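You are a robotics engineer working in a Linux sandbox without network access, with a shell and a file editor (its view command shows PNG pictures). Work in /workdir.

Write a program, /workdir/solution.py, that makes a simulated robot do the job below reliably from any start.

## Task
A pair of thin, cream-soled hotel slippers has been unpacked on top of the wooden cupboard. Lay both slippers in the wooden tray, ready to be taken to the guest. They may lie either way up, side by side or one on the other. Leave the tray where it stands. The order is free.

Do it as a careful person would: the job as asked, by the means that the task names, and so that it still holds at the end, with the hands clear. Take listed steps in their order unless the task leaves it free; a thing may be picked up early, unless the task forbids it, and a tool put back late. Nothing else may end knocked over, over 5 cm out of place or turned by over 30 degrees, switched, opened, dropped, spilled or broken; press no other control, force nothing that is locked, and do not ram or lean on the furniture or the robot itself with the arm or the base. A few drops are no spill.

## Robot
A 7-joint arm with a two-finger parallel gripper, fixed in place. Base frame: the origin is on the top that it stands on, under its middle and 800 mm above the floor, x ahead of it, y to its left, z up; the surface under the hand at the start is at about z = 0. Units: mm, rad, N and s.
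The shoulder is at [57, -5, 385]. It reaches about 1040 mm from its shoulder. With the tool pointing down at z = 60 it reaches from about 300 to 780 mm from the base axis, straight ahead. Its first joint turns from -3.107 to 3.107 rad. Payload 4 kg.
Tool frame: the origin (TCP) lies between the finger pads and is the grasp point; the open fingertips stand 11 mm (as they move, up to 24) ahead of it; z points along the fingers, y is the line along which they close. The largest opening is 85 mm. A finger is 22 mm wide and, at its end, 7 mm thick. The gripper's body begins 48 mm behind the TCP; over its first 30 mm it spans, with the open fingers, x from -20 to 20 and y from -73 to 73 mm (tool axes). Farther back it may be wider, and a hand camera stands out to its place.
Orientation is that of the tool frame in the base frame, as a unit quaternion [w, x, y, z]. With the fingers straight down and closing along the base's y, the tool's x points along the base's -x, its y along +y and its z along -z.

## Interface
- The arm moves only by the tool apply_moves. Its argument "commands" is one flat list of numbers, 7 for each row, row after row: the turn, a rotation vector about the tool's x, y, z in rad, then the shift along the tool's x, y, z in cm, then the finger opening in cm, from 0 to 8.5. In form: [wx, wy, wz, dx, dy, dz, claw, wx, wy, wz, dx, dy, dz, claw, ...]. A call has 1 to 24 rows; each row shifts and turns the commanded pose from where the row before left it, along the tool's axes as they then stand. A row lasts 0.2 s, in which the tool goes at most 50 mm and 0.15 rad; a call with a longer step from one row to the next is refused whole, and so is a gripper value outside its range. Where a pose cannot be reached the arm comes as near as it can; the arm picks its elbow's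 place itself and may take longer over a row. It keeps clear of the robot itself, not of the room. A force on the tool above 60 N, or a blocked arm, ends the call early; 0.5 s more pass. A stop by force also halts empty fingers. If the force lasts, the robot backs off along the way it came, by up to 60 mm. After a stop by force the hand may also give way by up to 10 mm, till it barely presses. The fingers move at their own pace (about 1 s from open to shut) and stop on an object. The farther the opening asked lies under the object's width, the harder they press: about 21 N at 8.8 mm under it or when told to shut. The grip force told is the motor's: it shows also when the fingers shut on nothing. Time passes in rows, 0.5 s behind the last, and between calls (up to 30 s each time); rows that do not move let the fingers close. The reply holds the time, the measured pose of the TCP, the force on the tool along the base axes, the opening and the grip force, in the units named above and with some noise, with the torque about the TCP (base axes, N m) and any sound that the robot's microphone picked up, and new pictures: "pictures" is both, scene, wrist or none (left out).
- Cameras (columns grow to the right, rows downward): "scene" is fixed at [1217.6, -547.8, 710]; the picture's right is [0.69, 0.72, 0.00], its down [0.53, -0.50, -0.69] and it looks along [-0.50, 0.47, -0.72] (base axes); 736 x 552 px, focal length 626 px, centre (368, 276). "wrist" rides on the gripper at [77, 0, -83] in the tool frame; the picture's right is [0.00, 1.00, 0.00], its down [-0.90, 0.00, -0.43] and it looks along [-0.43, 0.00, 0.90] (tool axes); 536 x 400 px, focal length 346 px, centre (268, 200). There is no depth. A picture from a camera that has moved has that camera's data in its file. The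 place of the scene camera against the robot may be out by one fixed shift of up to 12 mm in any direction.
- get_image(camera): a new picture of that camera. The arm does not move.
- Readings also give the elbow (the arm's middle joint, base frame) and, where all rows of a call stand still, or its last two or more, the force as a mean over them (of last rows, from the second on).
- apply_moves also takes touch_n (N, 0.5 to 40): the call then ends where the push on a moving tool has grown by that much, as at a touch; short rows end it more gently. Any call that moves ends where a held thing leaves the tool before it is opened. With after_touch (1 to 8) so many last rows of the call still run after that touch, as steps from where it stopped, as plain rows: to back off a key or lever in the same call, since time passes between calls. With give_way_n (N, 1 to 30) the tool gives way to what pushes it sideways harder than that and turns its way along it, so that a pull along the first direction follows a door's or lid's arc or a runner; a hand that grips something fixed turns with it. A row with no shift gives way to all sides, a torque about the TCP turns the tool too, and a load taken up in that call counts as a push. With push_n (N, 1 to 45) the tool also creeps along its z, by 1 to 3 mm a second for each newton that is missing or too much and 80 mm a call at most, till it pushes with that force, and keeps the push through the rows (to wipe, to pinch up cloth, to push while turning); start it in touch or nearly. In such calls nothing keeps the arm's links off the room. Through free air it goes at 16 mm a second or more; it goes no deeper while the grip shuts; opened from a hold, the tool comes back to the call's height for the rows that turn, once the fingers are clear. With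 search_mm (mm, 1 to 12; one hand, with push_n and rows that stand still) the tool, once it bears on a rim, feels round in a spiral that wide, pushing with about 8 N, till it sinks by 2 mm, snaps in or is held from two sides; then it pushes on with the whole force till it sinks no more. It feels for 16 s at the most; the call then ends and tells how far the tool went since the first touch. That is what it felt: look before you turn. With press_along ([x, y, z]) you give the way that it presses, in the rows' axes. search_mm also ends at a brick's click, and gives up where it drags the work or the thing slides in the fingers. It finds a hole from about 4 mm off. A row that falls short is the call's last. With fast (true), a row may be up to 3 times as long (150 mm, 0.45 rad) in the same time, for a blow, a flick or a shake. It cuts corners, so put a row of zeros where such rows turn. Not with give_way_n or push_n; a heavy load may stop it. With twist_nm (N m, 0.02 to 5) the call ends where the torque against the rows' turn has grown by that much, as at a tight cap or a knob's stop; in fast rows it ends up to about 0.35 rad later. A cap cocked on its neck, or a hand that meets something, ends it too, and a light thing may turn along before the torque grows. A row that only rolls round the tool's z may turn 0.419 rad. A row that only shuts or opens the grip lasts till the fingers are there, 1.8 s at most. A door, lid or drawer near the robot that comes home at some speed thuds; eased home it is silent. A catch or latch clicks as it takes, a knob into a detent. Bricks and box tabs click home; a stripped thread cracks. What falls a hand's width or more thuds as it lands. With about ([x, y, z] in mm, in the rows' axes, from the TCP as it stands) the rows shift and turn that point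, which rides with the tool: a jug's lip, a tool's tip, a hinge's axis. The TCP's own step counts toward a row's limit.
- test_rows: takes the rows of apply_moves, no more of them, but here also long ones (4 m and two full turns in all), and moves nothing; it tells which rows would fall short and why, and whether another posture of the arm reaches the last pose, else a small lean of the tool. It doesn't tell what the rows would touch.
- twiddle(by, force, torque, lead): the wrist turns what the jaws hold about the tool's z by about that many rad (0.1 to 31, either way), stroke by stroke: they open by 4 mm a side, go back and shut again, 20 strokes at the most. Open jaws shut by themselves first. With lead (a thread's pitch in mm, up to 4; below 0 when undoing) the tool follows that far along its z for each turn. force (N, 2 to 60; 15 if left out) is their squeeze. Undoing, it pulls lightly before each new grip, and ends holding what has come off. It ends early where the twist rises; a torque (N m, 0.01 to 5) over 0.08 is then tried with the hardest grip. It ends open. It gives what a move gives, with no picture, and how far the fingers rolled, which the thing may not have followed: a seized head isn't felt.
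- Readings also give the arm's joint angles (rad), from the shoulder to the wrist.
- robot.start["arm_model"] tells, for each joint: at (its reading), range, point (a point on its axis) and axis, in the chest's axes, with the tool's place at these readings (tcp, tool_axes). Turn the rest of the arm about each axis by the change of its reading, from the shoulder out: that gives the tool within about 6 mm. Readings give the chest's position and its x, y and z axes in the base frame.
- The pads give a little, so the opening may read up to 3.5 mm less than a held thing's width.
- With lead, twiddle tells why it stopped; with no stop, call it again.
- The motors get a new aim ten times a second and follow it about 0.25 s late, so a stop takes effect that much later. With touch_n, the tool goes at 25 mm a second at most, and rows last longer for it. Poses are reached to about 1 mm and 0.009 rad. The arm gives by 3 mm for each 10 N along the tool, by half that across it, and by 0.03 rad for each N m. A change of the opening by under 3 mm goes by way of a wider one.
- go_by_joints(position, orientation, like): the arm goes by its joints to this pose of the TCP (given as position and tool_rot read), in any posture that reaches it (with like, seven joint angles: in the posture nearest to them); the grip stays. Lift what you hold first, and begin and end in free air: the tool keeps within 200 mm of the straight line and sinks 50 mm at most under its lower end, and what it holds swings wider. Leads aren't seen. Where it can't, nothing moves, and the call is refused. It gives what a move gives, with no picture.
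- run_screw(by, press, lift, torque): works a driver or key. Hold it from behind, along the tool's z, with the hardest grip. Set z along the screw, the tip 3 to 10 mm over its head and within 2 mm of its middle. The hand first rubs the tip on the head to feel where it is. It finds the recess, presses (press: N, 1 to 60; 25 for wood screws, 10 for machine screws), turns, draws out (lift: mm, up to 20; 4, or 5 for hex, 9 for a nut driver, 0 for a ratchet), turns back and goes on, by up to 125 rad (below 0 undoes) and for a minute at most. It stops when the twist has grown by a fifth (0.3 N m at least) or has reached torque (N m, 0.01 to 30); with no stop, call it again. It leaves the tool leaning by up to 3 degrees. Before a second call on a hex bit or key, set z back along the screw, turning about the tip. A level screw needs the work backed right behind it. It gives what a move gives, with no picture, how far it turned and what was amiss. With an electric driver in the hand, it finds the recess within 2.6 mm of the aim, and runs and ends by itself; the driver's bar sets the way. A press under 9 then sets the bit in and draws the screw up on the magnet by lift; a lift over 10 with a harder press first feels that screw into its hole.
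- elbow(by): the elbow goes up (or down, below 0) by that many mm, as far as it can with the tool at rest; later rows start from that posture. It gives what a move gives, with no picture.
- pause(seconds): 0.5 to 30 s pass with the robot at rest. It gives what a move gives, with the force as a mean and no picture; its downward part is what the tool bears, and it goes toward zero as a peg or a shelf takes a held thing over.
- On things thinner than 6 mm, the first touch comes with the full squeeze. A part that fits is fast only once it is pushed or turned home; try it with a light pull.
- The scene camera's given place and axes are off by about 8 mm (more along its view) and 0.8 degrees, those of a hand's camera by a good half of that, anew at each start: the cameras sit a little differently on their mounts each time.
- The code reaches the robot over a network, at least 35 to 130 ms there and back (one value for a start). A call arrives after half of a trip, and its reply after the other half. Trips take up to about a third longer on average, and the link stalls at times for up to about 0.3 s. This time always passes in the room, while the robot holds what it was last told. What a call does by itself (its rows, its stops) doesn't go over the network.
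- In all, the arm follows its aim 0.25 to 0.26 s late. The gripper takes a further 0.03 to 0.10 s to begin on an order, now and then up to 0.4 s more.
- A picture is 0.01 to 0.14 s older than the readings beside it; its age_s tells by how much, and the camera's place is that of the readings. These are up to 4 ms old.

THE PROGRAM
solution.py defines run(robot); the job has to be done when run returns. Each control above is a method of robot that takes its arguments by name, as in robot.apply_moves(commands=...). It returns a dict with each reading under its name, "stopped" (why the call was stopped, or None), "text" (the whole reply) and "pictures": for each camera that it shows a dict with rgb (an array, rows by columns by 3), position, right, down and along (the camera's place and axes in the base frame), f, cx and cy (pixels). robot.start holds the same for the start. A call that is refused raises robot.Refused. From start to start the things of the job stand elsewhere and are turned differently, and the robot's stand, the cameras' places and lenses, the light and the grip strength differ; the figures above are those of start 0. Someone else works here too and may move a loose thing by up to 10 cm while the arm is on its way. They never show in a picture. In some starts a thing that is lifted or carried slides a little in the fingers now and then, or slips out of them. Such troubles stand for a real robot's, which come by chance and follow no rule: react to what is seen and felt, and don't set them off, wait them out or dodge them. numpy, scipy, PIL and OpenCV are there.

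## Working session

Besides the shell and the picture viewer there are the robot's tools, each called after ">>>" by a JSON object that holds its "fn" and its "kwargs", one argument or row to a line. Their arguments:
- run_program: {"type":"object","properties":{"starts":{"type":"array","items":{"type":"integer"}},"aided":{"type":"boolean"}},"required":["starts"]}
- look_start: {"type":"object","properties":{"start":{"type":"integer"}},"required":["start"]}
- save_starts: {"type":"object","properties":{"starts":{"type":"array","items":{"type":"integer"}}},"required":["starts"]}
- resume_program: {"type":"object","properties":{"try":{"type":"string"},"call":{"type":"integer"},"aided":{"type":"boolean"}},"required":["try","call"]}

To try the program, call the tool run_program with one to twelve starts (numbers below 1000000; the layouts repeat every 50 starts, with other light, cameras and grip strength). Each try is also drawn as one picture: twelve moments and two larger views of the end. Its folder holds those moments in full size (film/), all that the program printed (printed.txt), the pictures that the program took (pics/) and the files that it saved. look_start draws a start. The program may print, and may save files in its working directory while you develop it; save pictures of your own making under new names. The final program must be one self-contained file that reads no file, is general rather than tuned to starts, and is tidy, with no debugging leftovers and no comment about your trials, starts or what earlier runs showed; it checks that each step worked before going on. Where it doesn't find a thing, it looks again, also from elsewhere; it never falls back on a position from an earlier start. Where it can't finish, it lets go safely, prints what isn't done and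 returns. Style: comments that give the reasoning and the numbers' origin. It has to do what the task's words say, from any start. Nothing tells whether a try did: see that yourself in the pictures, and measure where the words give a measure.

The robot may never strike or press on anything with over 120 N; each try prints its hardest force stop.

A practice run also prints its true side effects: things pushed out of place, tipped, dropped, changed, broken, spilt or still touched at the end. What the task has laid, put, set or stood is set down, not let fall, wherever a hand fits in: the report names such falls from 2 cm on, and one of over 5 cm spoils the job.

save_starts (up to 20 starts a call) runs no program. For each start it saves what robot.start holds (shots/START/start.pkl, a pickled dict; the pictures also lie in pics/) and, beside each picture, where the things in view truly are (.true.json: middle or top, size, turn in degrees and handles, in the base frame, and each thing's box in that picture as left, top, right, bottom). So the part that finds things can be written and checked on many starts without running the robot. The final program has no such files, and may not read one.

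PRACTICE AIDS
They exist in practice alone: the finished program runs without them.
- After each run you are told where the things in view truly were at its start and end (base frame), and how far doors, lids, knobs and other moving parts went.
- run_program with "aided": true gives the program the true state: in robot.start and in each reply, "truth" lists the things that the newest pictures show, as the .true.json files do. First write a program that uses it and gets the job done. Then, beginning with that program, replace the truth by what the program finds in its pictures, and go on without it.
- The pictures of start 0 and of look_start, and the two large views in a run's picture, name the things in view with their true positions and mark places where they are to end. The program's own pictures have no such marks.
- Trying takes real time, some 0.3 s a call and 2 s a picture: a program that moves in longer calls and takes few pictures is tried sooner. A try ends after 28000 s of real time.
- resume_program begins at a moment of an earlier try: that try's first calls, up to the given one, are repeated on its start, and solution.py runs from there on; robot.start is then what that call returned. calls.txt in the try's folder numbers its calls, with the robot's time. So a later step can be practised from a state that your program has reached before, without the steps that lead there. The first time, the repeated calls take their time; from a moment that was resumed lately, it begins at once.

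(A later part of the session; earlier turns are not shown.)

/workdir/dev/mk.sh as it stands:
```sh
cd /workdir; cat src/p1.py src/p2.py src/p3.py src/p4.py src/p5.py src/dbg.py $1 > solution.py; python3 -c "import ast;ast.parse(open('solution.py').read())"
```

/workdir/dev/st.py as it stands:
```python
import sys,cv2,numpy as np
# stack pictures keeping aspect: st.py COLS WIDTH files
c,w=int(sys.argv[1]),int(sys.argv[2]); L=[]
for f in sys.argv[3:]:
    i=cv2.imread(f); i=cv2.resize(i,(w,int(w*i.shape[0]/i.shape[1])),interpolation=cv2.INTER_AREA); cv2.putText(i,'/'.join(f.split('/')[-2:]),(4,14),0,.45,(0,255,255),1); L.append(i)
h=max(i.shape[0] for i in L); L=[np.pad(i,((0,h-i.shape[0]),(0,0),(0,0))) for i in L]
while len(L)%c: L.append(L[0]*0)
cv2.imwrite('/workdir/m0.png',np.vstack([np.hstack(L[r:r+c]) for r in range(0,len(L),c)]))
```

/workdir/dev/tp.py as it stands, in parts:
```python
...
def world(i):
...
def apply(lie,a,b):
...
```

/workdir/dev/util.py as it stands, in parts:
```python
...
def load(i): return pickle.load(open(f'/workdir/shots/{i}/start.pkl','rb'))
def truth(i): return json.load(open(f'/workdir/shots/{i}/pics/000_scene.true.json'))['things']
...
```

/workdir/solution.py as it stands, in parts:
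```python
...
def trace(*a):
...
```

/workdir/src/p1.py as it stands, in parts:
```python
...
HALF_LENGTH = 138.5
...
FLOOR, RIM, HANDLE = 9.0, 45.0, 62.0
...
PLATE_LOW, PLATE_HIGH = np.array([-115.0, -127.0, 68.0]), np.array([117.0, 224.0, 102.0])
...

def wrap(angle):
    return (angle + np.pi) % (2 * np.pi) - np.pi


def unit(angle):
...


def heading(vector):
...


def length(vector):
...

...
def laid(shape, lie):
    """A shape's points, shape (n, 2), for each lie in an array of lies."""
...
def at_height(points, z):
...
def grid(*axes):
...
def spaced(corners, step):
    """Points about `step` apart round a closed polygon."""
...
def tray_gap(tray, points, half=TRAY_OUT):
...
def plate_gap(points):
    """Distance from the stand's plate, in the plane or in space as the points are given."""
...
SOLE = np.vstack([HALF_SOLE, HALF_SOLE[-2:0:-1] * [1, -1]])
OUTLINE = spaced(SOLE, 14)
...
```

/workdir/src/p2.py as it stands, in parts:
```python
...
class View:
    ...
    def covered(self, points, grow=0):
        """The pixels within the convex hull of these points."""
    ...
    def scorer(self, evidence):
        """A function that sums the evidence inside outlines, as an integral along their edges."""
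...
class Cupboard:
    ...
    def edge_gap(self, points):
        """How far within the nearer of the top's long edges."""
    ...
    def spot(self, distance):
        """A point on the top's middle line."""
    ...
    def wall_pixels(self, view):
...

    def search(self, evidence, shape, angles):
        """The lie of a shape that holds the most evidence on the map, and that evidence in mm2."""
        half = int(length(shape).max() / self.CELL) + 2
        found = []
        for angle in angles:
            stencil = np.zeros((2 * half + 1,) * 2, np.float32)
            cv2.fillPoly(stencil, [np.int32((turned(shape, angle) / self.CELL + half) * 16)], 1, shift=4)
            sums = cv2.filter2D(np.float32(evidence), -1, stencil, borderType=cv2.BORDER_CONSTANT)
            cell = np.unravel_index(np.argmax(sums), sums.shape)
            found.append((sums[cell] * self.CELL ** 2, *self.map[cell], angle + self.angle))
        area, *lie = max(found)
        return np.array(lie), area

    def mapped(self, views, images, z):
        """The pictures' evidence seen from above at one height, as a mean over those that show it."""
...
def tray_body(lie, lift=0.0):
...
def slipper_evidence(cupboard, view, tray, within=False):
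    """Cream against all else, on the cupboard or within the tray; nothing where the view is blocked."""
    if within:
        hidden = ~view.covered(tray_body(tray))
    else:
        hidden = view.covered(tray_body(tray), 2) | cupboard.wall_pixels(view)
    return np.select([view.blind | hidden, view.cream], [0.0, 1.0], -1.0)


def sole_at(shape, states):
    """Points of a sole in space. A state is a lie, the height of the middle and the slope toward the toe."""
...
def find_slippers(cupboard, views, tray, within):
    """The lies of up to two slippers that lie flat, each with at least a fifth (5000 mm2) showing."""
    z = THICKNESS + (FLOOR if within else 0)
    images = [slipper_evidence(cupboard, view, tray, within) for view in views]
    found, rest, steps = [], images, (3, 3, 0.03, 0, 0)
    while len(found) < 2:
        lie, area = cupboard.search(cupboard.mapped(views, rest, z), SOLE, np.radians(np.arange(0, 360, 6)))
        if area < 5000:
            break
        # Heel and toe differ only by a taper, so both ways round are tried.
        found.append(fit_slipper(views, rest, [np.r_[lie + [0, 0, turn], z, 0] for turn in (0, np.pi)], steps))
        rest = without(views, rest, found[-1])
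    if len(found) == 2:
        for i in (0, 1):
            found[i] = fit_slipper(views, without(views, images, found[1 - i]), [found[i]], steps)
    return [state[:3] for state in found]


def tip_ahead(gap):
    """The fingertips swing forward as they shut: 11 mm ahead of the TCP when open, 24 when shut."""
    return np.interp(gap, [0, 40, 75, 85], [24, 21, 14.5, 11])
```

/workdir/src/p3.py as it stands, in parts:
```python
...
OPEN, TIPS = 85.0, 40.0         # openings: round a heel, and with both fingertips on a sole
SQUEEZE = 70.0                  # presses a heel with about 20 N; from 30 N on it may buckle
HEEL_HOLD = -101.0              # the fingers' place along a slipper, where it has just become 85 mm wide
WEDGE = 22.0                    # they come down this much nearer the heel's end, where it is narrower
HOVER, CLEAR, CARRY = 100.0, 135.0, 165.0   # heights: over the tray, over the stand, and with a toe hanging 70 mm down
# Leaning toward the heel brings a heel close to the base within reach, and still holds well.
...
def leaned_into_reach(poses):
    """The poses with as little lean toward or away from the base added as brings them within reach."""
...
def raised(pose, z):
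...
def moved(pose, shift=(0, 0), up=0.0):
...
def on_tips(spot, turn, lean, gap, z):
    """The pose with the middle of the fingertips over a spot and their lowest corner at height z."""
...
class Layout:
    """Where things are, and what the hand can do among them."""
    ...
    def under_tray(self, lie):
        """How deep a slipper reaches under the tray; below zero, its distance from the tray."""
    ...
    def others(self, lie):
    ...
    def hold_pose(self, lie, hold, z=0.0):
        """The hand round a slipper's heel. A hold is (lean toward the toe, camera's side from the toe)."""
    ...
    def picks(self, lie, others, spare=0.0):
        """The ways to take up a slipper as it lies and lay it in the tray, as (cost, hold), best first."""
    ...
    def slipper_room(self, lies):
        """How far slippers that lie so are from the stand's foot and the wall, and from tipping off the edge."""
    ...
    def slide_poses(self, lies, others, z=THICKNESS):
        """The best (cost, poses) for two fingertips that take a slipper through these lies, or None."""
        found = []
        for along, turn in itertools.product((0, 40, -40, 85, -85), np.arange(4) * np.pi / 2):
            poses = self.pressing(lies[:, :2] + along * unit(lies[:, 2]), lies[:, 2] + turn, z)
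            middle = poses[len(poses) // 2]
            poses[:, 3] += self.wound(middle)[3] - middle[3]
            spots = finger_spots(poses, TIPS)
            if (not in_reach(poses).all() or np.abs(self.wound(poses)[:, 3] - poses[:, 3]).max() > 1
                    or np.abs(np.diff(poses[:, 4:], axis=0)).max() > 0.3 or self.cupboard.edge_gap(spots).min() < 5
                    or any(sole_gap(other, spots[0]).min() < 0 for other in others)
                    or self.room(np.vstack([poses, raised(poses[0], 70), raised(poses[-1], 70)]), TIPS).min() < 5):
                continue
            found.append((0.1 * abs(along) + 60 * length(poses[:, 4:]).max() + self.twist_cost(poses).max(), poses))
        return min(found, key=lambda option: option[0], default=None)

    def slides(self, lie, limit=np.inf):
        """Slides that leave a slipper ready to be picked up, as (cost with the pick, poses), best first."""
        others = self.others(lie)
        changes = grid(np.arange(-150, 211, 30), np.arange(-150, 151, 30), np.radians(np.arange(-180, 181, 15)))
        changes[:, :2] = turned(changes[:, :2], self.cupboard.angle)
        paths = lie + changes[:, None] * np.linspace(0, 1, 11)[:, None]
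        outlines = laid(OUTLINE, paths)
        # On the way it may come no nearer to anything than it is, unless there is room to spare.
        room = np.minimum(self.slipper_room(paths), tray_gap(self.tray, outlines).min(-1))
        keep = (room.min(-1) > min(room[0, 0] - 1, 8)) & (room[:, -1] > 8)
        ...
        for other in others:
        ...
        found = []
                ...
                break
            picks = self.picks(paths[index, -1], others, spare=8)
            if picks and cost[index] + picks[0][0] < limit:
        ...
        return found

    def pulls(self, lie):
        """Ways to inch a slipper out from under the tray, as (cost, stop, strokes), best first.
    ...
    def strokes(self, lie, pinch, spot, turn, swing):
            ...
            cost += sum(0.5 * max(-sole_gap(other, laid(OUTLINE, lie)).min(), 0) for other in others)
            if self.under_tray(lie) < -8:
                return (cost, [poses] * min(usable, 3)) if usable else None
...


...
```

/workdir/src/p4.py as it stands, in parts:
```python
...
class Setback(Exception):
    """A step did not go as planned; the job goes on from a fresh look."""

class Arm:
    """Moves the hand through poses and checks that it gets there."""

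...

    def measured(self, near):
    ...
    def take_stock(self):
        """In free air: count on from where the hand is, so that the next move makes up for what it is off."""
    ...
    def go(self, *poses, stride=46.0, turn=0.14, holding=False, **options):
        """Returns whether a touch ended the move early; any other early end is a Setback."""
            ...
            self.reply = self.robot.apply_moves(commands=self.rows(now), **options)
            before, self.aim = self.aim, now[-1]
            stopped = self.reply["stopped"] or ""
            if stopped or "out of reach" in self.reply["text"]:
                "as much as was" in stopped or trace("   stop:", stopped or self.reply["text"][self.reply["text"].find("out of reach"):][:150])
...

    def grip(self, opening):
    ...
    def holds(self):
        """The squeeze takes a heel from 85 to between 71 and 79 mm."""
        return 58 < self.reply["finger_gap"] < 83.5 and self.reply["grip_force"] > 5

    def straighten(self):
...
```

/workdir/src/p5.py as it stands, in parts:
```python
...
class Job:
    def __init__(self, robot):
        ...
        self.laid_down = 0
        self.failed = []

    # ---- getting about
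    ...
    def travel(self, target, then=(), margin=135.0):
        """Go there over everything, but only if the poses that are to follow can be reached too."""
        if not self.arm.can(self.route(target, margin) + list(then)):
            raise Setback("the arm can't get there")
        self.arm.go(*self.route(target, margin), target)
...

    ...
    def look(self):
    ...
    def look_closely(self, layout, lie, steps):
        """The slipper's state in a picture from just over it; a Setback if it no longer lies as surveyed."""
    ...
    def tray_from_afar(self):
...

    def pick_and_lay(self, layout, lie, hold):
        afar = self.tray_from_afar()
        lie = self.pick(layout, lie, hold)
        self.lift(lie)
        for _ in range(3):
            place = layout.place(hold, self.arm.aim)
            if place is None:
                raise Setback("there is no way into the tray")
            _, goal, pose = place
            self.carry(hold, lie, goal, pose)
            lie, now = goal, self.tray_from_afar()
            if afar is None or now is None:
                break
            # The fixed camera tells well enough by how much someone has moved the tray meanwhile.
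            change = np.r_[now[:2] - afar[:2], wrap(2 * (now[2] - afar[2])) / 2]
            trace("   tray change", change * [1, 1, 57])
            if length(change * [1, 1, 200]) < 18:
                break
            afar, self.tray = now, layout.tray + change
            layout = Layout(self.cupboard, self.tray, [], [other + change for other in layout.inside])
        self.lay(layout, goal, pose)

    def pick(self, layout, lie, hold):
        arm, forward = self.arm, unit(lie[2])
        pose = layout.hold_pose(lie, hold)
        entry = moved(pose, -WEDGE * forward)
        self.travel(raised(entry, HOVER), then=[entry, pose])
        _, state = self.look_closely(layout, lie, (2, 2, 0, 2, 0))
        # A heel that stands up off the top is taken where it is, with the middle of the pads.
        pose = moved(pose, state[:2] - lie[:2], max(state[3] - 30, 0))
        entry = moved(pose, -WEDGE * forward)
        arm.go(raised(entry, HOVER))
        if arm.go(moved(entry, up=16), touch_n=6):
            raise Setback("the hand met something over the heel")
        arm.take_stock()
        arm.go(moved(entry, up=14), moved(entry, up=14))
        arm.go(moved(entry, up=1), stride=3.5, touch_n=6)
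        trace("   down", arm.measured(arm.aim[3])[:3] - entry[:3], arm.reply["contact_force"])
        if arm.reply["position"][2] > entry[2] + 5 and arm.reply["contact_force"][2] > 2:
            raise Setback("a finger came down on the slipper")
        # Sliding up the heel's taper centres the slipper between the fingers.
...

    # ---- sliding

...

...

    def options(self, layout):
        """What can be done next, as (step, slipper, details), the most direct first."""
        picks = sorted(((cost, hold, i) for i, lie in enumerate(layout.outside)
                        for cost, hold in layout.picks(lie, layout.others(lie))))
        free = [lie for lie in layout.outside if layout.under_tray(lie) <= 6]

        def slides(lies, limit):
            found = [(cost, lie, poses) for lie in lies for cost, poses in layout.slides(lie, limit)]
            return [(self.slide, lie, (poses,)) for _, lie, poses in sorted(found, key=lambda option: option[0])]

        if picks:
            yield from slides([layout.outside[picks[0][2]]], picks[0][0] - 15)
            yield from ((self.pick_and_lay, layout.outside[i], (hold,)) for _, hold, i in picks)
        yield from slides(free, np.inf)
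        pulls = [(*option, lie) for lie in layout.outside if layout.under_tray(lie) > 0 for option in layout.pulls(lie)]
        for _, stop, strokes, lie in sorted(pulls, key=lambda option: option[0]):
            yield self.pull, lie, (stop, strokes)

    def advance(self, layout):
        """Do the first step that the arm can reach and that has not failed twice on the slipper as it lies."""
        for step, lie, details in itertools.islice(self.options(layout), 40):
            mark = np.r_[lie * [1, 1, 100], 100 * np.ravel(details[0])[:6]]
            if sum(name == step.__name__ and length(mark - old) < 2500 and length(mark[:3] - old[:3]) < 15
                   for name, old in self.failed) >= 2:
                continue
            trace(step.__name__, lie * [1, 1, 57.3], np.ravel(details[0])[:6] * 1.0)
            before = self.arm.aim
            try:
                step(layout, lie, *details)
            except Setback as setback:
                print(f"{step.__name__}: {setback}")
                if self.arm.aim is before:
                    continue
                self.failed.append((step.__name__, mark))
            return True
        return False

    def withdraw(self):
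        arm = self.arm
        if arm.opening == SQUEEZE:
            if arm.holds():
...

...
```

>>> {"fn": "run_program", "kwargs": {
  "starts": [23,41],
  "aided": true
}}

```text
start 23: the program ran to its end; ended at 147 s after 122 calls; force stops 0; side effects: none; picture: runs/020_start23/film.png
truly, at the start (base frame, mm): grey-edged slipper middle [362.0, -28.0, 6.0]; tea tray top [688.0, 68.0, 9.0], turned 87.0 degrees; grey-edged slipper middle [358.0, 119.0, 6.0]; wooden tray middle [688.0, 68.0, 31.0], turned 87.0 degrees
truly, at the end (base frame, mm): grey-edged slipper middle [362.0, -28.0, 6.0]; tea tray top [688.0, 68.0, 9.0], turned 87.0 degrees; grey-edged slipper middle [283.0, 117.0, 6.0]; wooden tray middle [688.0, 68.0, 31.0], turned 87.0 degrees; top amenity cupboard drawer middle [550.0, 4.0, -170.0], slid to 0.0 (shut 0.0, open 308.0)
truly, parts that move: top amenity cupboard drawer slides from 0 (shut) to 308 (open) mm: 0 at the start, 0 to 0 on the way, 0 at the end; middle amenity cupboard drawer slides from 0 (shut) to 308 (open) mm: 0 at the start, 0 to 0 on the way, 0 at the end
.3]
HOLD -106 gap 76.1 19.9 corners z [157. 157. 108. 111.] [346.0, 120.0, 137.0]
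 open t63.0 gap 85.0 F 0.0 [468.5 121.6  17.3] [-0.1, -0.3, -0.5] [0.02, 0.01, 0.02] [ 0.2  1.  -0.1  1.9  0.2  0.3 -0.5] [393.5, 75.0, 626.6]
 up t64.7 gap 85.0 F 0.0 [468.6 122.3  57.6] [0.3, 0.0, -0.4] [0.01, 0.01, 0.0] [ 0.2  0.9 -0.1  1.9  0.2  0.4 -0.5] [369.7, 65.0, 663.2]
 test t66.0 gap 60.2 F 0.1 [468.8 122.4  57.6] [0.5, 0.0, -0.2] [-0.02, 0.01, 0.01] [ 0.2  0.9 -0.1  1.9  0.2  0.4 -0.5] [369.7, 65.0, 663.2]
   close [-9.5 -1. ] z 10 sole 94/94
   close [1.2 0.6] z 10 sole 74/74
   down [-0.4 -0.3  1.7] [0.0, 0.8, 0.6]
   gap 75.4 21.0 [-1.4, -0.6, 9.9]
HOLD -101 gap 75.3 14.8 corners z [163. 161.  16.  14.] [350.0, 121.0, 83.0]
 open t89.4 gap 85.1 F 0.0 [455.2 118.9  18.2] [0.8, -0.6, 0.7] [0.05, -0.02, -0.01] [ 0.2  0.9 -0.1  2.   0.2  0.2 -0.5] [390.8, 78.5, 634.6]
 up t91.2 gap 85.1 F 0.0 [455.3 118.4  57.9] [0.3, -1.0, -1.1] [0.0, 0.0, -0.01] [ 0.2  0.8 -0.1  2.   0.2  0.3 -0.5] [368.9, 63.9, 664.2]
 test t92.5 gap 60.4 F 0.0 [455.3 118.6  57.9] [0.8, -0.2, -1.1] [0.01, 0.01, 0.0] [ 0.2  0.8 -0.1  2.   0.2  0.3 -0.5] [368.9, 63.9, 664.2]
   close [-20.   -1.6] z 10 sole 94/94
   close [1.1 0. ] z 11 sole 74/74
   down [-0.2  1.8  0.7] [0.2, -0.3, 0.2]
   gap 79.5 17.8 [0.1, 0.9, 6.6]
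HOLD -96 gap 76.4 19.3 corners z [156. 119. 118. 157.] [311.0, 120.0, 140.0]
 open t115.2 gap 85.3 F 0.0 [432.9 114.1  16.7] [-0.6, -0.5, 0.2] [-0.03, -0.02, 0.04] [ 0.3  0.9 -0.1  2.   0.2  0.2 -0.5] [389.0, 75.9, 635.8]
 up t116.9 gap 85.3 F 0.0 [433.6 114.   56.5] [0.5, 0.3, -0.2] [0.03, 0.03, 0.01] [ 0.2  0.8 -0.1  2.   0.2  0.3 -0.5] [365.6, 65.4, 670.3]
 test t118.3 gap 60.2 F 0.1 [433.6 114.   56.2] [0.1, -0.1, 0.5] [-0.01, 0.0, 0.01] [ 0.2  0.8 -0.1  2.   0.2  0.3 -0.5] [367.3, 68.8, 668.7]
   close [-18.4   1.6] z 10 sole 94/94
   close [1.5 0.5] z 10 sole 76/76
   down [ 1.  -0.2  1.1] [0.1, 1.0, 0.6]
   gap 78.7 16.9 [0.4, 0.1, 7.2]
HOLD -90 gap 75.5 17.7 corners z [161. 160.  84.  83.] [289.0, 117.0, 123.0]
 open t141.6 gap 85.0 F 0.1 [410.4 113.6  15.7] [-0.1, 0.2, -0.8] [0.04, 0.0, -0.04] [ 0.3  0.9 -0.   2.1  0.2  0.1 -0.6] [382.6, 94.2, 637.1]
 up t143.3 gap 85.0 F 0.0 [409.8 112.9  56.8] [1.3, -0.6, -0.2] [0.04, -0.01, -0.01] [ 0.3  0.8 -0.   2.1  0.2  0.2 -0.6] [355.2, 78.2, 676.2]
 test t144.6 gap 60.4 F 0.1 [409.9 112.9  56.7] [-0.2, -0.4, 0.6] [-0.01, -0.02, 0.0] [ 0.3  0.8 -0.   2.1  0.2  0.2 -0.6] [355.2, 78.2, 676.2]
   close [-25.2  -4.1] z 10 sole 94/94

start 41: the program ran to its end; ended at 159 s after 122 calls; force stops 0; side effects: none; picture: runs/020_start41/film.png
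truly, at the start (base frame, mm): grey-edged slipper middle [362.0, -28.0, 6.0]; tea tray top [997.0, 35.0, 9.0], turned -49.0 degrees; grey-edged slipper middle [358.0, 119.0, 6.0]
truly, at the end (base frame, mm): grey-edged slipper middle [362.0, -28.0, 6.0]; tea tray top [997.0, 35.0, 9.0], turned -49.0 degrees; grey-edged slipper middle [286.0, 109.0, 6.0]; top amenity cupboard drawer middle [550.0, 3.0, -170.0], slid to 0.0 (shut 0.0, open 308.0)
truly, parts that move: top amenity cupboard drawer slides from 0 (shut) to 308 (open) mm: 0 at the start, 0 to 0 on the way, 0 at the end; middle amenity cupboard drawer slides from 0 (shut) to 308 (open) mm: 0 at the start, 0 to 0 on the way, 0 at the end
 73.7 16.5 corners z [165. 166.  19.  15.] [368.0, 118.0, 85.0]
 open t68.6 gap 85.3 F 0.0 [470.9 124.1  17.2] [0.0, -1.0, -0.5] [0.02, -0.01, 0.01] [ 0.3  1.   0.   1.9 -0.   0.3 -0.2] [390.3, 91.6, 627.3]
 up t70.4 gap 85.3 F 0.0 [471.1 124.3  57. ] [0.2, -0.5, -0.7] [-0.01, 0.0, 0.01] [ 0.3  0.9  0.   1.9 -0.   0.4 -0.2] [366.5, 86.0, 660.1]
 test t71.9 gap 60.6 F 0.2 [471.2 124.3  57. ] [-0.6, 0.5, 0.5] [0.01, 0.01, -0.02] [ 0.3  0.9  0.   1.9 -0.   0.4 -0.2] [366.5, 86.0, 660.1]
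   close [-11.6  -1.1] z 10 sole 94/94
   close [0.8 0.4] z 11 sole 79/79
   down [0.8 0.3 1.5] [0.3, -0.2, -0.4]
   gap 76.2 23.1 [-0.6, -0.4, 8.1]
HOLD -101 gap 74.9 22.1 corners z [160. 157. 111. 116.] [333.0, 113.0, 139.0]
 open t96.9 gap 85.2 F 0.0 [455.5 120.8  18.2] [-0.6, -0.5, 0.4] [0.01, -0.02, 0.01] [ 0.3  0.9  0.   2.  -0.   0.2 -0.2] [387.7, 93.0, 636.1]
 up t98.7 gap 85.2 F 0.1 [455.6 120.3  57.4] [-0.2, 0.2, 0.0] [-0.01, -0.01, 0.02] [ 0.3  0.8  0.   2.  -0.   0.3 -0.2] [364.4, 86.2, 663.2]
 test t100.2 gap 60.6 F 0.2 [455.6 120.4  57.8] [0.0, -0.1, -0.3] [0.03, -0.01, 0.01] [ 0.3  0.8  0.   2.  -0.   0.3 -0.2] [364.4, 86.2, 663.2]
   close [-12.9  -0.6] z 10 sole 94/94
   close [1.2 0.1] z 11 sole 80/80
   down [ 0.8 -0.3 -0.1] [-1.1, 0.0, -0.6]
   gap 76.1 28.8 [-1.1, -1.4, 12.3]
HOLD -96 gap 75.3 22.1 corners z [156. 157. 118. 119.] [315.0, 114.0, 141.0]
 open t124.5 gap 85.2 F 0.0 [438.9 118.5  15.5] [-0.8, -0.8, -0.2] [0.0, -0.02, -0.01] [ 0.3  0.9  0.   2.  -0.   0.2 -0.2] [383.7, 94.6, 635.0]
 up t126.4 gap 85.2 F 0.1 [438.9 118.4  55.6] [0.2, 0.3, -0.3] [0.01, -0.02, -0.02] [ 0.3  0.8  0.   2.  -0.   0.3 -0.2] [358.0, 87.2, 668.9]
 test t127.9 gap 60.2 F 0.0 [438.8 118.4  55.4] [-0.1, 0.2, 0.2] [0.0, 0.04, 0.03] [ 0.3  0.8  0.   2.  -0.   0.3 -0.2] [358.0, 87.2, 668.9]
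   close [-17.5  -0.9] z 10 sole 94/94
   close [0.9 0. ] z 11 sole 76/76
   down [-0.1  0.2  1.5] [-0.3, 0.7, -0.6]
   gap 74.7 21.4 [-0.9, -1.2, 10.9]
HOLD -90 gap 74.2 18.5 corners z [158. 159. 102. 101.] [290.0, 111.0, 132.0]
 open t152.8 gap 85.2 F 0.1 [415.4 115.6  16.8] [-0.6, 0.7, -0.2] [0.01, -0.01, -0.01] [ 0.3  0.9  0.   2.1 -0.1  0.1 -0.2] [382.5, 99.6, 637.1]
 up t154.6 gap 85.2 F 0.0 [415.2 115.6  57.4] [-0.1, -0.5, -0.2] [-0.01, 0.0, 0.0] [ 0.3  0.8  0.   2.1 -0.1  0.2 -0.2] [351.3, 91.0, 675.8]
 test t156.1 gap 60.1 F 0.1 [415.2 115.7  57.2] [-0.1, 0.2, -0.6] [0.0, -0.03, 0.01] [ 0.3  0.8  0.   2.1 -0.1  0.2 -0.2] [351.3, 91.0, 675.8]
   close [-28.9  -6.6] z 10 sole 94/94
```

```bash
cd /workdir && grep -hE "HOLD|gap .* \[.*\]$|down|close" runs/020_start23/printed.txt runs/020_start41/printed.txt | grep -vE "^ (open|up|test)"
```

```text
   close [3.8 3.5] z 11 sole 79/79
   down [-0.2 -0.5  1. ] [-0.6, -0.4, 0.1]
   gap 77.8 19.9 [-1.1, 0.0, 9.0]
HOLD -111 gap 74.9 18.6 corners z [158. 157. 106. 107.] [355.0, 118.0, 135.0]
   close [-7.2 -0.5] z 10 sole 94/94
   close [1.2 0.4] z 11 sole 74/74
   down [-0.5 -0.7  0.8] [-0.6, -0.1, 0.3]
   gap 79.7 17.1 [0.0, -0.1, 5.3]
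HOLD -106 gap 76.1 19.9 corners z [157. 157. 108. 111.] [346.0, 120.0, 137.0]
   close [-9.5 -1. ] z 10 sole 94/94
   close [1.2 0.6] z 10 sole 74/74
   down [-0.4 -0.3  1.7] [0.0, 0.8, 0.6]
   gap 75.4 21.0 [-1.4, -0.6, 9.9]
HOLD -101 gap 75.3 14.8 corners z [163. 161.  16.  14.] [350.0, 121.0, 83.0]
   close [-20.   -1.6] z 10 sole 94/94
   close [1.1 0. ] z 11 sole 74/74
   down [-0.2  1.8  0.7] [0.2, -0.3, 0.2]
   gap 79.5 17.8 [0.1, 0.9, 6.6]
HOLD -96 gap 76.4 19.3 corners z [156. 119. 118. 157.] [311.0, 120.0, 140.0]
   close [-18.4   1.6] z 10 sole 94/94
   close [1.5 0.5] z 10 sole 76/76
   down [ 1.  -0.2  1.1] [0.1, 1.0, 0.6]
   gap 78.7 16.9 [0.4, 0.1, 7.2]
HOLD -90 gap 75.5 17.7 corners z [161. 160.  84.  83.] [289.0, 117.0, 123.0]
   close [-25.2  -4.1] z 10 sole 94/94
   close [2.5 1.8] z 11 sole 79/79
   down [1.2 0.5 1.6] [0.1, 0.2, -0.2]
   gap 74.8 22.1 [-1.0, 0.1, 7.0]
HOLD -111 gap 73.9 16.9 corners z [166. 166.  16.  15.] [377.0, 120.0, 86.0]
   close [-5.8 -3. ] z 10 sole 94/94
   close [0.9 0.1] z 10 sole 79/79
   down [-0.4  0.9  0.5] [0.2, -0.3, 0.2]
   gap 75.3 22.5 [-0.9, 0.2, 9.5]
HOLD -106 gap 73.7 16.5 corners z [165. 166.  19.  15.] [368.0, 118.0, 85.0]
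   close [-11.6  -1.1] z 10 sole 94/94
   close [0.8 0.4] z 11 sole 79/79
   down [0.8 0.3 1.5] [0.3, -0.2, -0.4]
   gap 76.2 23.1 [-0.6, -0.4, 8.1]
HOLD -101 gap 74.9 22.1 corners z [160. 157. 111. 116.] [333.0, 113.0, 139.0]
   close [-12.9  -0.6] z 10 sole 94/94
   close [1.2 0.1] z 11 sole 80/80
   down [ 0.8 -0.3 -0.1] [-1.1, 0.0, -0.6]
   gap 76.1 28.8 [-1.1, -1.4, 12.3]
HOLD -96 gap 75.3 22.1 corners z [156. 157. 118. 119.] [315.0, 114.0, 141.0]
   close [-17.5  -0.9] z 10 sole 94/94
   close [0.9 0. ] z 11 sole 76/76
   down [-0.1  0.2  1.5] [-0.3, 0.7, -0.6]
   gap 74.7 21.4 [-0.9, -1.2, 10.9]
HOLD -90 gap 74.2 18.5 corners z [158. 159. 102. 101.] [290.0, 111.0, 132.0]
   close [-28.9  -6.6] z 10 sole 94/94
```

```bash
cd /workdir && ls runs/020_start23/pics/*scene.png runs/020_start41/pics/*scene.png | tr '\n' ' '; python3 - <<'E'
import cv2,glob,numpy as np,json
L=[]
for s in (23,41):
    F=sorted(glob.glob(f'runs/020_start{s}/pics/*scene.png'))[1::2]
    j=json.load(open(f'shots/{s}/pics/000_scene.json'))
    row=[]
    for f in F[:5]:
        i=cv2.imread(f)
        A=np.array([j['right'],j['down'],j['along']]); p=A@(np.array([390,120,110])-j['position']); u,v=(p[:2]/p[2]*j['f']+[368,276]).astype(int)
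        r=int(190*j['f']/p[2]); i=np.pad(i,((300,300),(300,300),(0,0)))[v+300-r:v+300+r,u+300-r:u+300+r]
        row.append(np.uint8(255*(cv2.resize(i,(360,360),interpolation=cv2.INTER_CUBIC)/255)**.7))
    L.append(np.hstack(row))
cv2.imwrite('m0.png',np.vstack(L))
E
```

```text
runs/020_start23/pics/000_scene.png runs/020_start23/pics/025_scene.png runs/020_start23/pics/032_scene.png runs/020_start23/pics/052_scene.png runs/020_start23/pics/059_scene.png runs/020_start23/pics/079_scene.png runs/020_start23/pics/086_scene.png runs/020_start23/pics/106_scene.png runs/020_start23/pics/113_scene.png runs/020_start23/pics/132_scene.png runs/020_start23/pics/138_scene.png runs/020_start41/pics/000_scene.png runs/020_start41/pics/025_scene.png runs/020_start41/pics/032_scene.png runs/020_start41/pics/052_scene.png runs/020_start41/pics/059_scene.png runs/020_start41/pics/080_scene.png runs/020_start41/pics/087_scene.png runs/020_start41/pics/107_scene.png runs/020_start41/pics/114_scene.png runs/020_start41/pics/133_scene.png runs/020_start41/pics/139_scene.png 
```

View /workdir/m0.png

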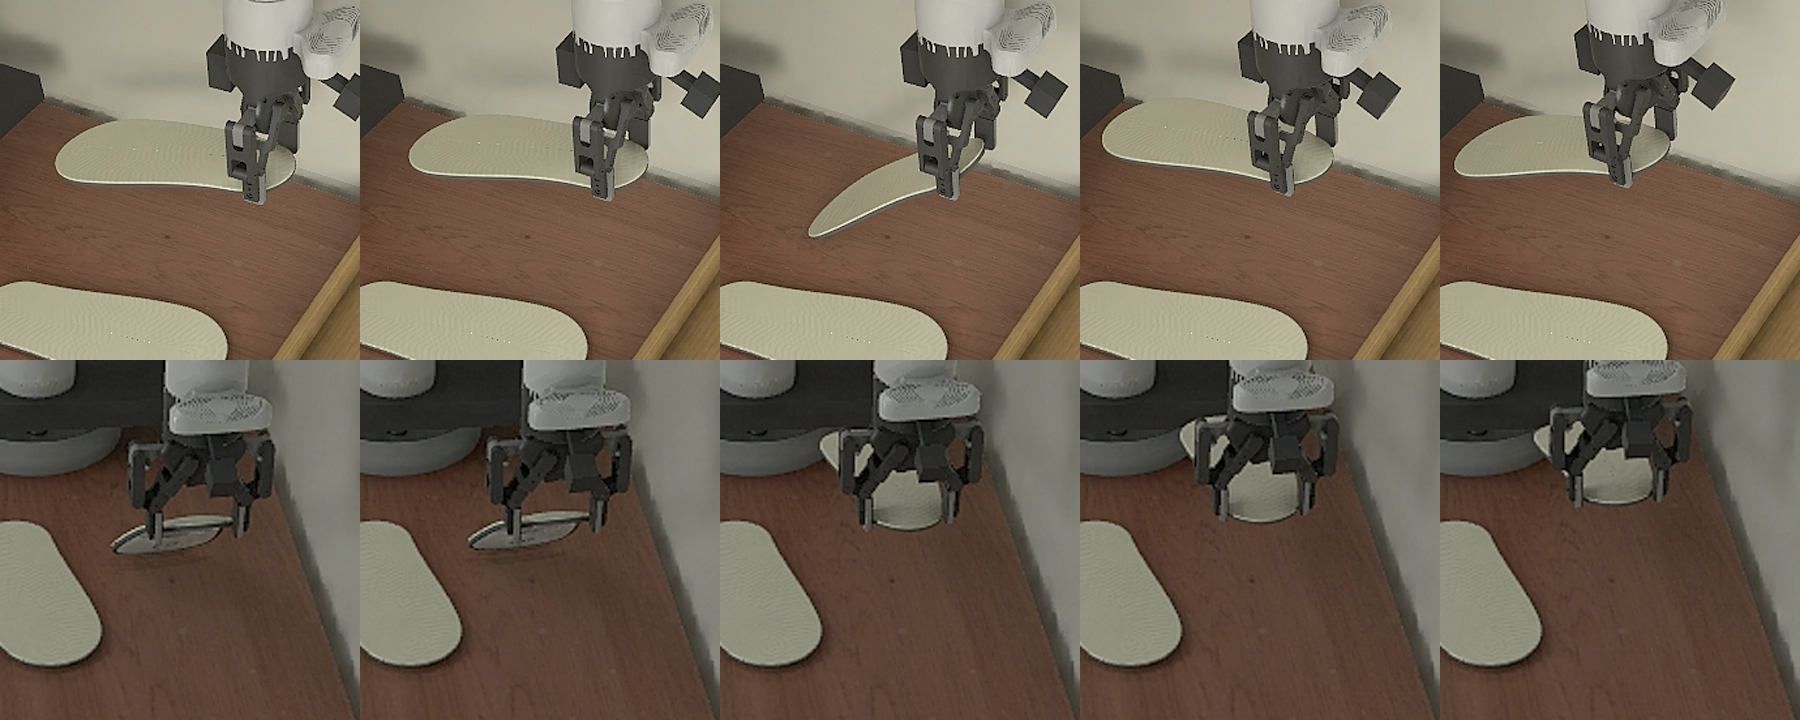

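```bash
cd /workdir && python3 dev/st.py 3 536 runs/016_start40/pics/072_wrist.png runs/016_start40/pics/101_wrist.png runs/016_start40/s03.jpg; cat > dev/t1.py <<'E'
import sys; sys.argv=sys.argv[:1]
exec(open('dev/tp.py').read().split("if __name__")[0])
D=np.array([1,1,np.pi/180])
c,_,_=world(8)
for tray,S in (((510,70,83),(217,-53,28)),((509,70,84),(238,-57,28)),((514,63,83),(220,-57,28))):
    L=Layout(c,tray*D,[S*D],[]); s=L.outside[0]
    print(L.under_tray(s),L.slipper_room(s),[(o[0],f(apply(s,o[1][0],o[1][-1]))) for o in L.slides(s)],len(L.pulls(s)))
c,_,_=world(47)
for tray,S in (((550,58,137),(189,104,159)),((550,58,136),(260,-34,13)),((590,-2,148),(238,8,148)),((584,-27,154),(237,-21,135))):
    L=Layout(c,tray*D,[S*D],[]); s=L.outside[0]
    print(L.under_tray(s),L.slipper_room(s),[(o[0],f(apply(s,o[1][0],o[1][-1]))) for o in L.slides(s)],[(o[0],f(apply(s,*o[2][0]))) for o in L.pulls(s)[:2]])
for i in range(50):
    c,tray,S=world(i); L=Layout(c,tray,S,[]); u=[round(L.under_tray(s)) for s in S]
    T=truth(i); z=[t['top'][2] for t in T if 'tea' in t['name']][0]
    if max(u)>-15: print(i,u,z,end=' | ')
E
python3 dev/t1.py
```

```text
-13.569126086451774 12.908398720298536 [] 0
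6.923546582214215 32.57239056120085 [] 182
-14.927280268308522 17.689197975117878 [] 0
4.932333942419259 9.702942911866671 [(np.float64(56.85949256910192), '(249 13 129)')] [(np.float64(10.792526803189222), '(176 104 151)'), (np.float64(12.188790204784686), '(178 113 147)')]
-3.596942292352537 22.842574983192208 [(np.float64(58.56285926519088), '(289 -64 -17)')] [(np.float64(13.244450422654335), '(249 -53 13)'), (np.float64(13.244450422657746), '(241 -45 13)')]
3.99271676396049 11.344746973060083 [(np.float64(43.15531762007045), '(238 -21 132)')] [(np.float64(19.9882340300786), '(230 4 140)'), (np.float64(21.384497431674063), '(233 11 136)')]
1.472416886035548 18.137619854220446 [(np.float64(43.287189290973274), '(237 -51 119)')] []
6 [-18, 47] 13.0 | 7 [-3, -29] 9.0 | 8 [66, 53] 14.0 | 9 [-12, -2] 9.0 | 10 [0, -22] 12.0 | 14 [-15, 17] 12.0 | 15 [30, -16] 13.0 | 16 [81, 36] 14.0 | 21 [-28, 40] 13.0 | 25 [-1, -23] 9.0 | 27 [22, 8] 13.0 | 29 [36, -22] 13.0 | 30 [-52, 21] 12.0 | 31 [-24, 15] 12.0 | 32 [-3, 36] 13.0 | 36 [109, 83] 14.0 | 40 [43, -105] 13.0 | 42 [-38, -13] 9.0 | 44 [-2, 35] 12.0 | 45 [-34, -3] 9.0 | 46 [2, 40] 13.0 | 47 [-6, 4] 12.0 | 48 [-45, -12] 9.0 | 
```

View /workdir/m0.png

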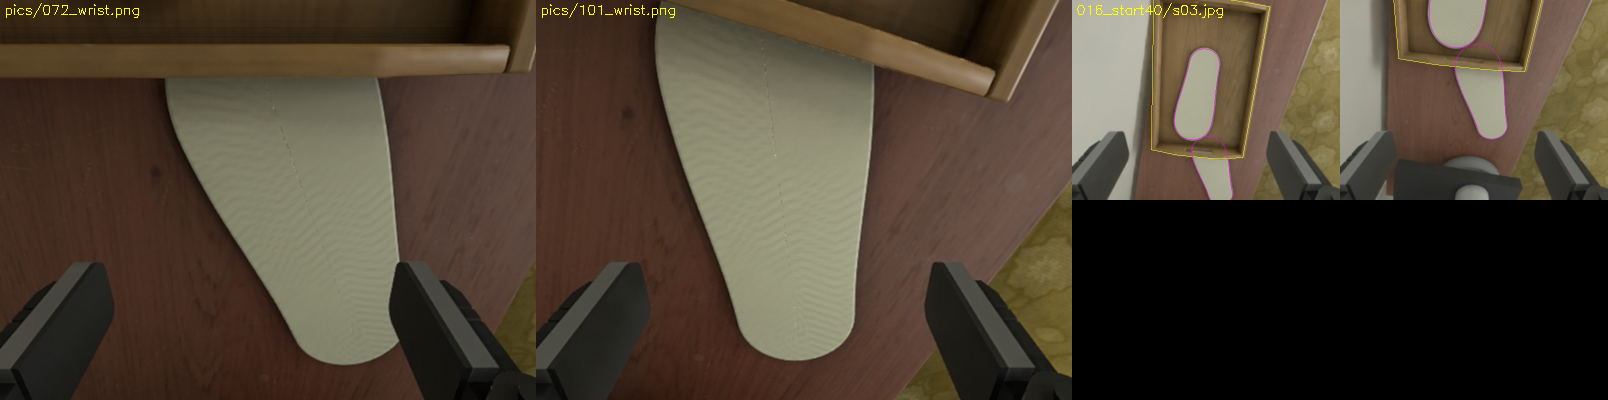

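```bash
cd /workdir && cat > dev/t1.py <<'E'
import sys; sys.argv=sys.argv[:1]
exec(open('dev/tp.py').read().split("if __name__")[0])
D=np.array([1,1,np.pi/180])
c,_,_=world(8); print(c.left,c.right)
L=Layout(c,(510,70,83)*D,[(217,-53,28)*D],[]); lie=L.outside[0]; self=L
changes = grid(np.arange(-150, 211, 30), np.arange(-150, 151, 30), np.radians(np.arange(-180, 181, 15)))
paths = lie + changes[:, None] * np.linspace(0, 1, 11)[:, None]
outlines = laid(OUTLINE, paths)
room = np.minimum(self.slipper_room(paths), tray_gap(self.tray, outlines).min(-1))
keep = (room.min(-1) > min(room[0, 0] - 1, 8)) & (room[:, -1] > 8)
print(keep.sum(), (room[:,-1]>8).sum())
for i in np.flatnonzero(room[:,-1]>8):
    p=self.picks(paths[i,-1],[],8); p0=self.picks(paths[i,-1],[],0)
    if p0 and abs(changes[i,2])<2.2: print(f(paths[i,-1]),keep[i],round(room[i].min()),bool(p),bool(self.slide_poses(paths[i],[])))
E
python3 dev/t1.py
```

```text
278 -138
122 248
(217 -53 117) True 13 False True
(247 -53 103) True 13 False True
(247 67 -91) False -21 True True
(277 -23 88) True 13 False True
(277 37 -91) False -20 True True
(277 67 -91) False -18 True False
(277 67 -77) False -21 True True
(277 97 -91) False -17 False False
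(277 97 -77) False -19 False True
(277 97 72) True 13 False True
```

```bash
cd /workdir && python3 - <<'E'
def sub(p,a,b):
    assert p.count(a)==1,(p.count(a),a)
    return p.replace(a,b)
p=open('src/p2.py').read()
p=sub(p,'''        hidden = view.covered(tray_body(tray), 2) | cupboard.wall_pixels(view)
''','''        hidden = view.covered(tray_body(tray), 2) | view.wood | cupboard.wall_pixels(view)
''')
p=sub(p,'''    found, rest, steps = [], images, (3, 3, 0.03, 0, 0)
    while len(found) < 2:
        lie, area = cupboard.search(cupboard.mapped(views, rest, z), SOLE, np.radians(np.arange(0, 360, 6)))
''','''    found, rest, steps = [], images, (3, 3, 0.03, 0, 0)
    on_top = within or cupboard.short_of_end(views)
    while len(found) < 2:
        lie, area = cupboard.search(cupboard.mapped(views, rest, z) * on_top, SOLE, np.radians(np.arange(0, 360, 6)))
''')
p=sub(p,'''    def search(self, evidence, shape, angles):''','''    def short_of_end(self, views):
        """Which of the map's columns lie before the last in which 30 mm of the top shows: beyond it is pale wall."""
        top = self.mapped(views, [view.cupboard for view in views], 0) * (self.edge_gap(self.map) > 0)
        return np.maximum.accumulate(top.sum(0)[::-1])[::-1] > 30 / self.CELL

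    def search(self, evidence, shape, angles):''')
p=sub(p,'''def tip_ahead(gap):''','''def fit_held(view, grip, toward):
    """The state of a slipper that hangs by its heel from this point. It may have swung down between the pads."""
    slope, behind = grid(np.radians(np.arange(-80, 31, 2)), np.arange(90, 131, 3)).T
    middles = grip + behind[:, None] * at_height(np.cos(slope)[:, None] * unit(toward), np.sin(slope))
    states = np.c_[middles[:, :2], np.full(len(slope), toward), middles[:, 2], slope]
    # There may be pale things behind it, so what is not pale counts for more.
    score = view.scorer(np.select([view.blind, view.pale], [0, 1], -2))
    return states[np.argmax(score(sole_at(spaced(SOLE, 1.5), states)))]


def tip_ahead(gap):''')
open('src/p2.py','w').write(p)

p=open('src/p3.py').read()
p=sub(p,"SQUEEZE = 70.0                  # presses a heel with about 20 N; from 30 N on it may buckle","SQUEEZE = 65.0                  # presses a heel with 20 to 26 N; with less it swings down, with 35 N it buckles")
p=sub(p,"100.0, 135.0, 165.0","100.0, 135.0, 180.0")
p=sub(p,'''    def slides(self, lie, limit=np.inf):''','''    def slides(self, lie, spare, limit=np.inf):''')
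p=sub(p,'''        changes = grid(np.arange(-150, 211, 30), np.arange(-150, 151, 30), np.radians(np.arange(-180, 181, 15)))
''','''        changes = np.vstack([grid(np.arange(-150, 211, 30), np.arange(-150, 151, 30), np.arange(-180, 181, 15)),
                             grid(np.arange(-45, 46, 15), np.arange(-45, 46, 15), np.arange(-22.5, 23, 7.5))])
        changes[:, 2] *= np.pi / 180
''')
p=sub(p,"picks = self.picks(paths[index, -1], others, spare=8)","picks = self.picks(paths[index, -1], others, spare)")
p=sub(p,"if self.under_tray(lie) < -8:","if self.under_tray(lie) < -12:")
open('src/p3.py','w').write(p)

p=open('src/p4.py').read()
p=sub(p,'''        """The squeeze takes a heel from 85 to between 71 and 79 mm."""
        return 58 < self.reply["finger_gap"] < 83.5 and self.reply["grip_force"] > 5
''','''        """Empty fingers reach the opening asked for, and then press with nothing."""
        return self.opening + 2 < self.reply["finger_gap"] and self.reply["grip_force"] > 6
''')
p=sub(p,'''            before, self.aim = self.aim, now[-1]
''','''            before, self.aim = self.aim, now[-1]
            holding and trace("      h", self.reply["finger_gap"], self.reply["grip_force"], self.reply["text"][self.reply["text"].find("sound"):][:60] if "sound" in self.reply["text"] else "")
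''')
open('src/p4.py','w').write(p)

p=open('src/p5.py').read()
a,b=p.index("    def pick_and_lay("),p.index("    # ---- sliding")
p=p[:a]+'''    def pick_and_lay(self, layout, lie, hold):
        afar = self.tray_from_afar()
        lie, grasp = self.pick(layout, lie, hold)
        trail = [grasp]
        try:
            there = self.lift(lie, hold, trail)
            for _ in range(3):
                place = layout.place(hold, self.arm.aim)
                if place is None:
                    raise Setback("there is no way into the tray")
                _, goal, pose = place
                self.carry(hold, there, goal, pose, trail)
                there, now = goal, self.tray_from_afar()
                if afar is None or now is None:
                    break
                # The fixed camera tells well enough by how much someone has moved the tray meanwhile.
                change = np.r_[now[:2] - afar[:2], wrap(2 * (now[2] - afar[2])) / 2]
                trace("   tray change", change * [1, 1, 57])
                if length(change * [1, 1, 200]) < 18:
                    break
                afar, self.tray = now, layout.tray + change
                layout = Layout(self.cupboard, self.tray, [], [other + change for other in layout.inside])
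            self.toe_height(goal)
        except Setback:
            if self.arm.holds():
                # Heel first, a hanging toe trails harmlessly over everything.
                self.arm.go(*trail[:0:-1], stride=22, turn=0.1, holding=True)
                self.set_down(layout, lie, grasp)
            raise
        self.arm.go(leaned_into_reach(raised(pose, HOVER + 20)), stride=15, holding=True)
        self.set_down(layout, goal, pose)
        self.laid_down += 1

    def pick(self, layout, lie, hold):
        """Returns the slipper's lie as it was found from close by, and the pose in which it is held."""
        arm, forward = self.arm, unit(lie[2])
        pose = layout.hold_pose(lie, hold)
        entry = moved(pose, -WEDGE * forward)
        self.travel(raised(entry, HOVER), then=[entry, pose])
        _, state = self.look_closely(layout, lie, (2, 2, 0, 2, 0))
        # A heel that stands up off the top is taken where it is, with the middle of the pads.
        pose = moved(pose, state[:2] - lie[:2], max(state[3] - 30, 0))
        entry = moved(pose, -WEDGE * forward)
        arm.go(raised(entry, HOVER))
        if arm.go(moved(entry, up=16), touch_n=6):
            raise Setback("the hand met something over the heel")
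        arm.take_stock()
        arm.go(moved(entry, up=14), moved(entry, up=14))
        arm.go(moved(entry, up=1), stride=3.5, touch_n=6)
        trace("   down", arm.measured(arm.aim[3])[:3] - entry[:3], arm.reply["contact_force"])
        if arm.reply["position"][2] > entry[2] + 5 and arm.reply["contact_force"][2] > 2:
            raise Setback("a finger came down on the slipper")
        # Sliding up the heel's taper centres the slipper between the fingers.
        arm.go(moved(pose, up=1), moved(pose, up=-1), stride=5)
        arm.grip(SQUEEZE)
        trace("   gap", arm.reply["finger_gap"], arm.reply["grip_force"], arm.reply["contact_force"])
        if not arm.holds():
            raise Setback("the fingers did not catch the heel")
        return state[:3], pose

    def toe_height(self, lie):
        """How high the held slipper's toe hangs, as the hand's camera sees it."""
        view = self.look()
        state = fit_held(view, view.tcp + 8 * view.tool[:, 2], lie[2])
        height = state[3] + HALF_LENGTH * np.sin(state[4])
        trace("   toe %.0f slope %.0f behind %.0f" % (height, np.degrees(state[4]), length(np.r_[state[:2], state[3]] - view.tcp - 8 * view.tool[:, 2])))
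        return height

    def carrying(self, lies, hold, turns):
        """Poses that carry a slipper over these lies, tipped up by the 12 degrees that its toe sags."""
        forward = unit(lies[..., 2])
        poses = on_tips(lies[..., :2] + HEEL_HOLD * forward, turns, (hold[0] + np.radians(12)) * forward, OPEN, 0)
        poses[..., 2] = CARRY
        return leaned_into_reach(poses)

    def lift(self, lie, hold, trail):
        """Up to carrying height; a toe under the stand's plate is drawn out before it leaves the top."""
        arm, grasp = self.arm, trail[0]
        arm.go(moved(grasp, up=22), stride=6, holding=True)
        away = unit(heading(lie[:2] - np.clip(lie[:2], PLATE_LOW[:2], PLATE_HIGH[:2])))
        away *= max(20 - plate_gap(laid(OUTLINE[OUTLINE[:, 0] > 0], lie)).min(), 0)
        lie = lie + np.r_[away, 0]
        low = raised(grasp, HOVER - 20)
        way = [*leaned_into_reach([low, moved(low, away)]), self.carrying(lie, hold, grasp[3])]
        arm.go(*way, stride=15, turn=0.06, holding=True)
        trail += way
        # It has to clear the tray's handles, and sags by some 25 mm more than its visible part tells.
        if self.toe_height(lie) < HANDLE + 40:
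            raise Setback("the slipper has swung down between the fingers")
        return lie

    def carry(self, hold, lie, goal, pose, trail):
        """The slipper turns about its own middle, over the middle of the top, so a slip leaves it up here."""
        arm, cupboard = self.arm, self.cupboard
        turn = pose[3] - arm.aim[3]
        way = [lie, np.r_[goal[:2], lie[2] + turn]]
        if abs(turn) > 0.5:
            middle = cupboard.spot(np.clip((lie[:2] + goal[:2]) @ cupboard.along / 2, 430, 600))
            way[1:1] = [np.r_[middle, lie[2] + share * turn] for share in (0.1, 0.9)]
        lies = np.vstack([np.linspace(a, b, int(max(length(b[:2] - a[:2]) / 30, abs(b[2] - a[2]) / 0.13)) + 2)[1:]
                          for a, b in zip(way, way[1:])])
        poses = self.carrying(lies, hold, arm.aim[3] + lies[:, 2] - lie[2])
        # The tray slides at 3 N, so a toe that sinks on the way must stop the hand at less.
        try:
            if arm.go(*poses, touch_n=2.5, holding=True):
                raise Setback("the slipper brushed against something")
        finally:
            trail += list(poses[:np.argmin(length((poses - arm.aim) * [1, 1, 1, 100, 0, 0]))])
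        arm.take_stock()

    def set_down(self, layout, lie, pose):
        """Lower the heel till it is borne, open, and make sure that the slipper stays behind."""
        arm = self.arm
        # The shut fingertips stand 4 mm farther out than the open ones that the pose is for.
        touched = arm.go(moved(pose, up=6), stride=5, touch_n=3, holding=True)
        trace("   laid", arm.measured(arm.aim[3])[:3] - pose[:3], touched, arm.reply["contact_force"], arm.reply["finger_gap"])
        if touched and arm.reply["position"][2] > pose[2] + 30:
            # The toe has landed and has to slide on a little.
            touched = arm.go(moved(pose, up=6), stride=5, touch_n=5, holding=True)
            trace("   laid", arm.measured(arm.aim[3])[:3] - pose[:3], touched, arm.reply["contact_force"], arm.reply["finger_gap"])
        if touched:
            arm.go(moved(arm.aim, up=2))
        for distance in (14, 30, 60, 14):
            low = arm.aim
            arm.grip(OPEN)
            trace("   open", arm.reply["finger_gap"], arm.reply["grip_force"])
            # Backing toward the heel's narrow end frees a slipper that is wedged between the open fingers,
            # at the latest when that end meets the tray's wall.
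            backs = np.linspace(low, moved(low, -distance * unit(lie[2]), 2), 8)
            back = backs[np.logical_and.accumulate(layout.room(backs, OPEN) > 3)[1:].sum()]
            arm.go(back, moved(back, up=28), stride=7)
            arm.grip(SQUEEZE)
            if not arm.holds():
                break
            trace("   still held", arm.reply["finger_gap"], arm.reply["grip_force"])
            self.look()
            arm.go(back, low, stride=5, touch_n=3)
        arm.grip(OPEN)

'''+p[b:]
a,b=p.index("    def options("),p.index("    def withdraw(")
p=p[:a]+'''    def options(self, layout):
        """What can be done next, as (step, slipper, details, the pose that tells it from others), most direct first."""
        def slides(lies, spare, limit=np.inf):
            found = [(cost, lie, poses) for lie in lies for cost, poses in layout.slides(lie, spare, limit)]
            return [(self.slide, lie, (poses,), poses[-1]) for _, lie, poses in sorted(found, key=first)]

        # The pictures leave 6 mm of doubt about whether the tray stands on a slipper.
        free = [lie for lie in layout.outside if layout.under_tray(lie) < -6]
        caught = [lie for lie in layout.outside if layout.under_tray(lie) >= -6]
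        picks = sorted(((cost, lie, hold) for lie in layout.outside
                        for cost, hold in layout.picks(lie, layout.others(lie))), key=first)
        if picks and not self.just_slid:
            yield from slides([lie for lie in free if lie is picks[0][1]], 8, picks[0][0] - 15)
        for _, lie, hold in picks:
            yield self.pick_and_lay, lie, (hold,), layout.hold_pose(lie, hold)
        yield from slides(free, 8)
        pulls = [(*option, lie) for lie in caught for option in layout.pulls(lie)]
        for _, stop, strokes, lie in sorted(pulls, key=first)[:12]:
            yield self.pull, lie, (stop, strokes), stop
        yield from slides(free, 2)
        yield from slides([lie for lie in caught if layout.under_tray(lie) < 3], 2)

    def advance(self, layout):
        """Do the first step that the arm can reach and that has not failed twice; False if there is none."""
        for step, lie, details, pose in self.options(layout):
            if sum(length((pose - old) * [1, 1, 1, 100, 200, 200]) < 20 for old in self.failed) >= 2:
                continue
            trace(step.__name__, lie * [1, 1, 57.3], pose * [1, 1, 1, 57.3, 57.3, 57.3])
            self.just_slid = step == self.slide
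            try:
                step(layout, lie, *details)
            except OutOfReach:
                trace("   out of reach")
                continue
            except Setback as setback:
                print(f"Trying again: {setback}.")
                self.failed.append(pose)
            return True
        return False

'''+p[b:]
p=sub(p,'''        self.failed = []
''','''        self.failed, self.just_slid = [], False
''')
p=sub(p,'''raise Setback("the arm can't get there")''','''raise OutOfReach("the arm can't get there")''')
open('src/p5.py','w').write(p)
p=open('src/p4.py').read()
p=sub(p,'''class Arm:''','''class OutOfReach(Setback):
    """A step was given up before anything moved."""


class Arm:''')
open('src/p4.py','w').write(p)
p=open('src/p1.py').read()
p=sub(p,'''def wrap(angle):''','''def first(items):
    return items[0]


def wrap(angle):''')
open('src/p1.py','w').write(p)
p=open('src/p3.py').read()
p=p.replace("key=lambda option: option[0]","key=first")
open('src/p3.py','w').write(p)
E
sh dev/mk.sh; python3 -m pyflakes solution.py 2>/dev/null | head
```

```text
(no output)
```

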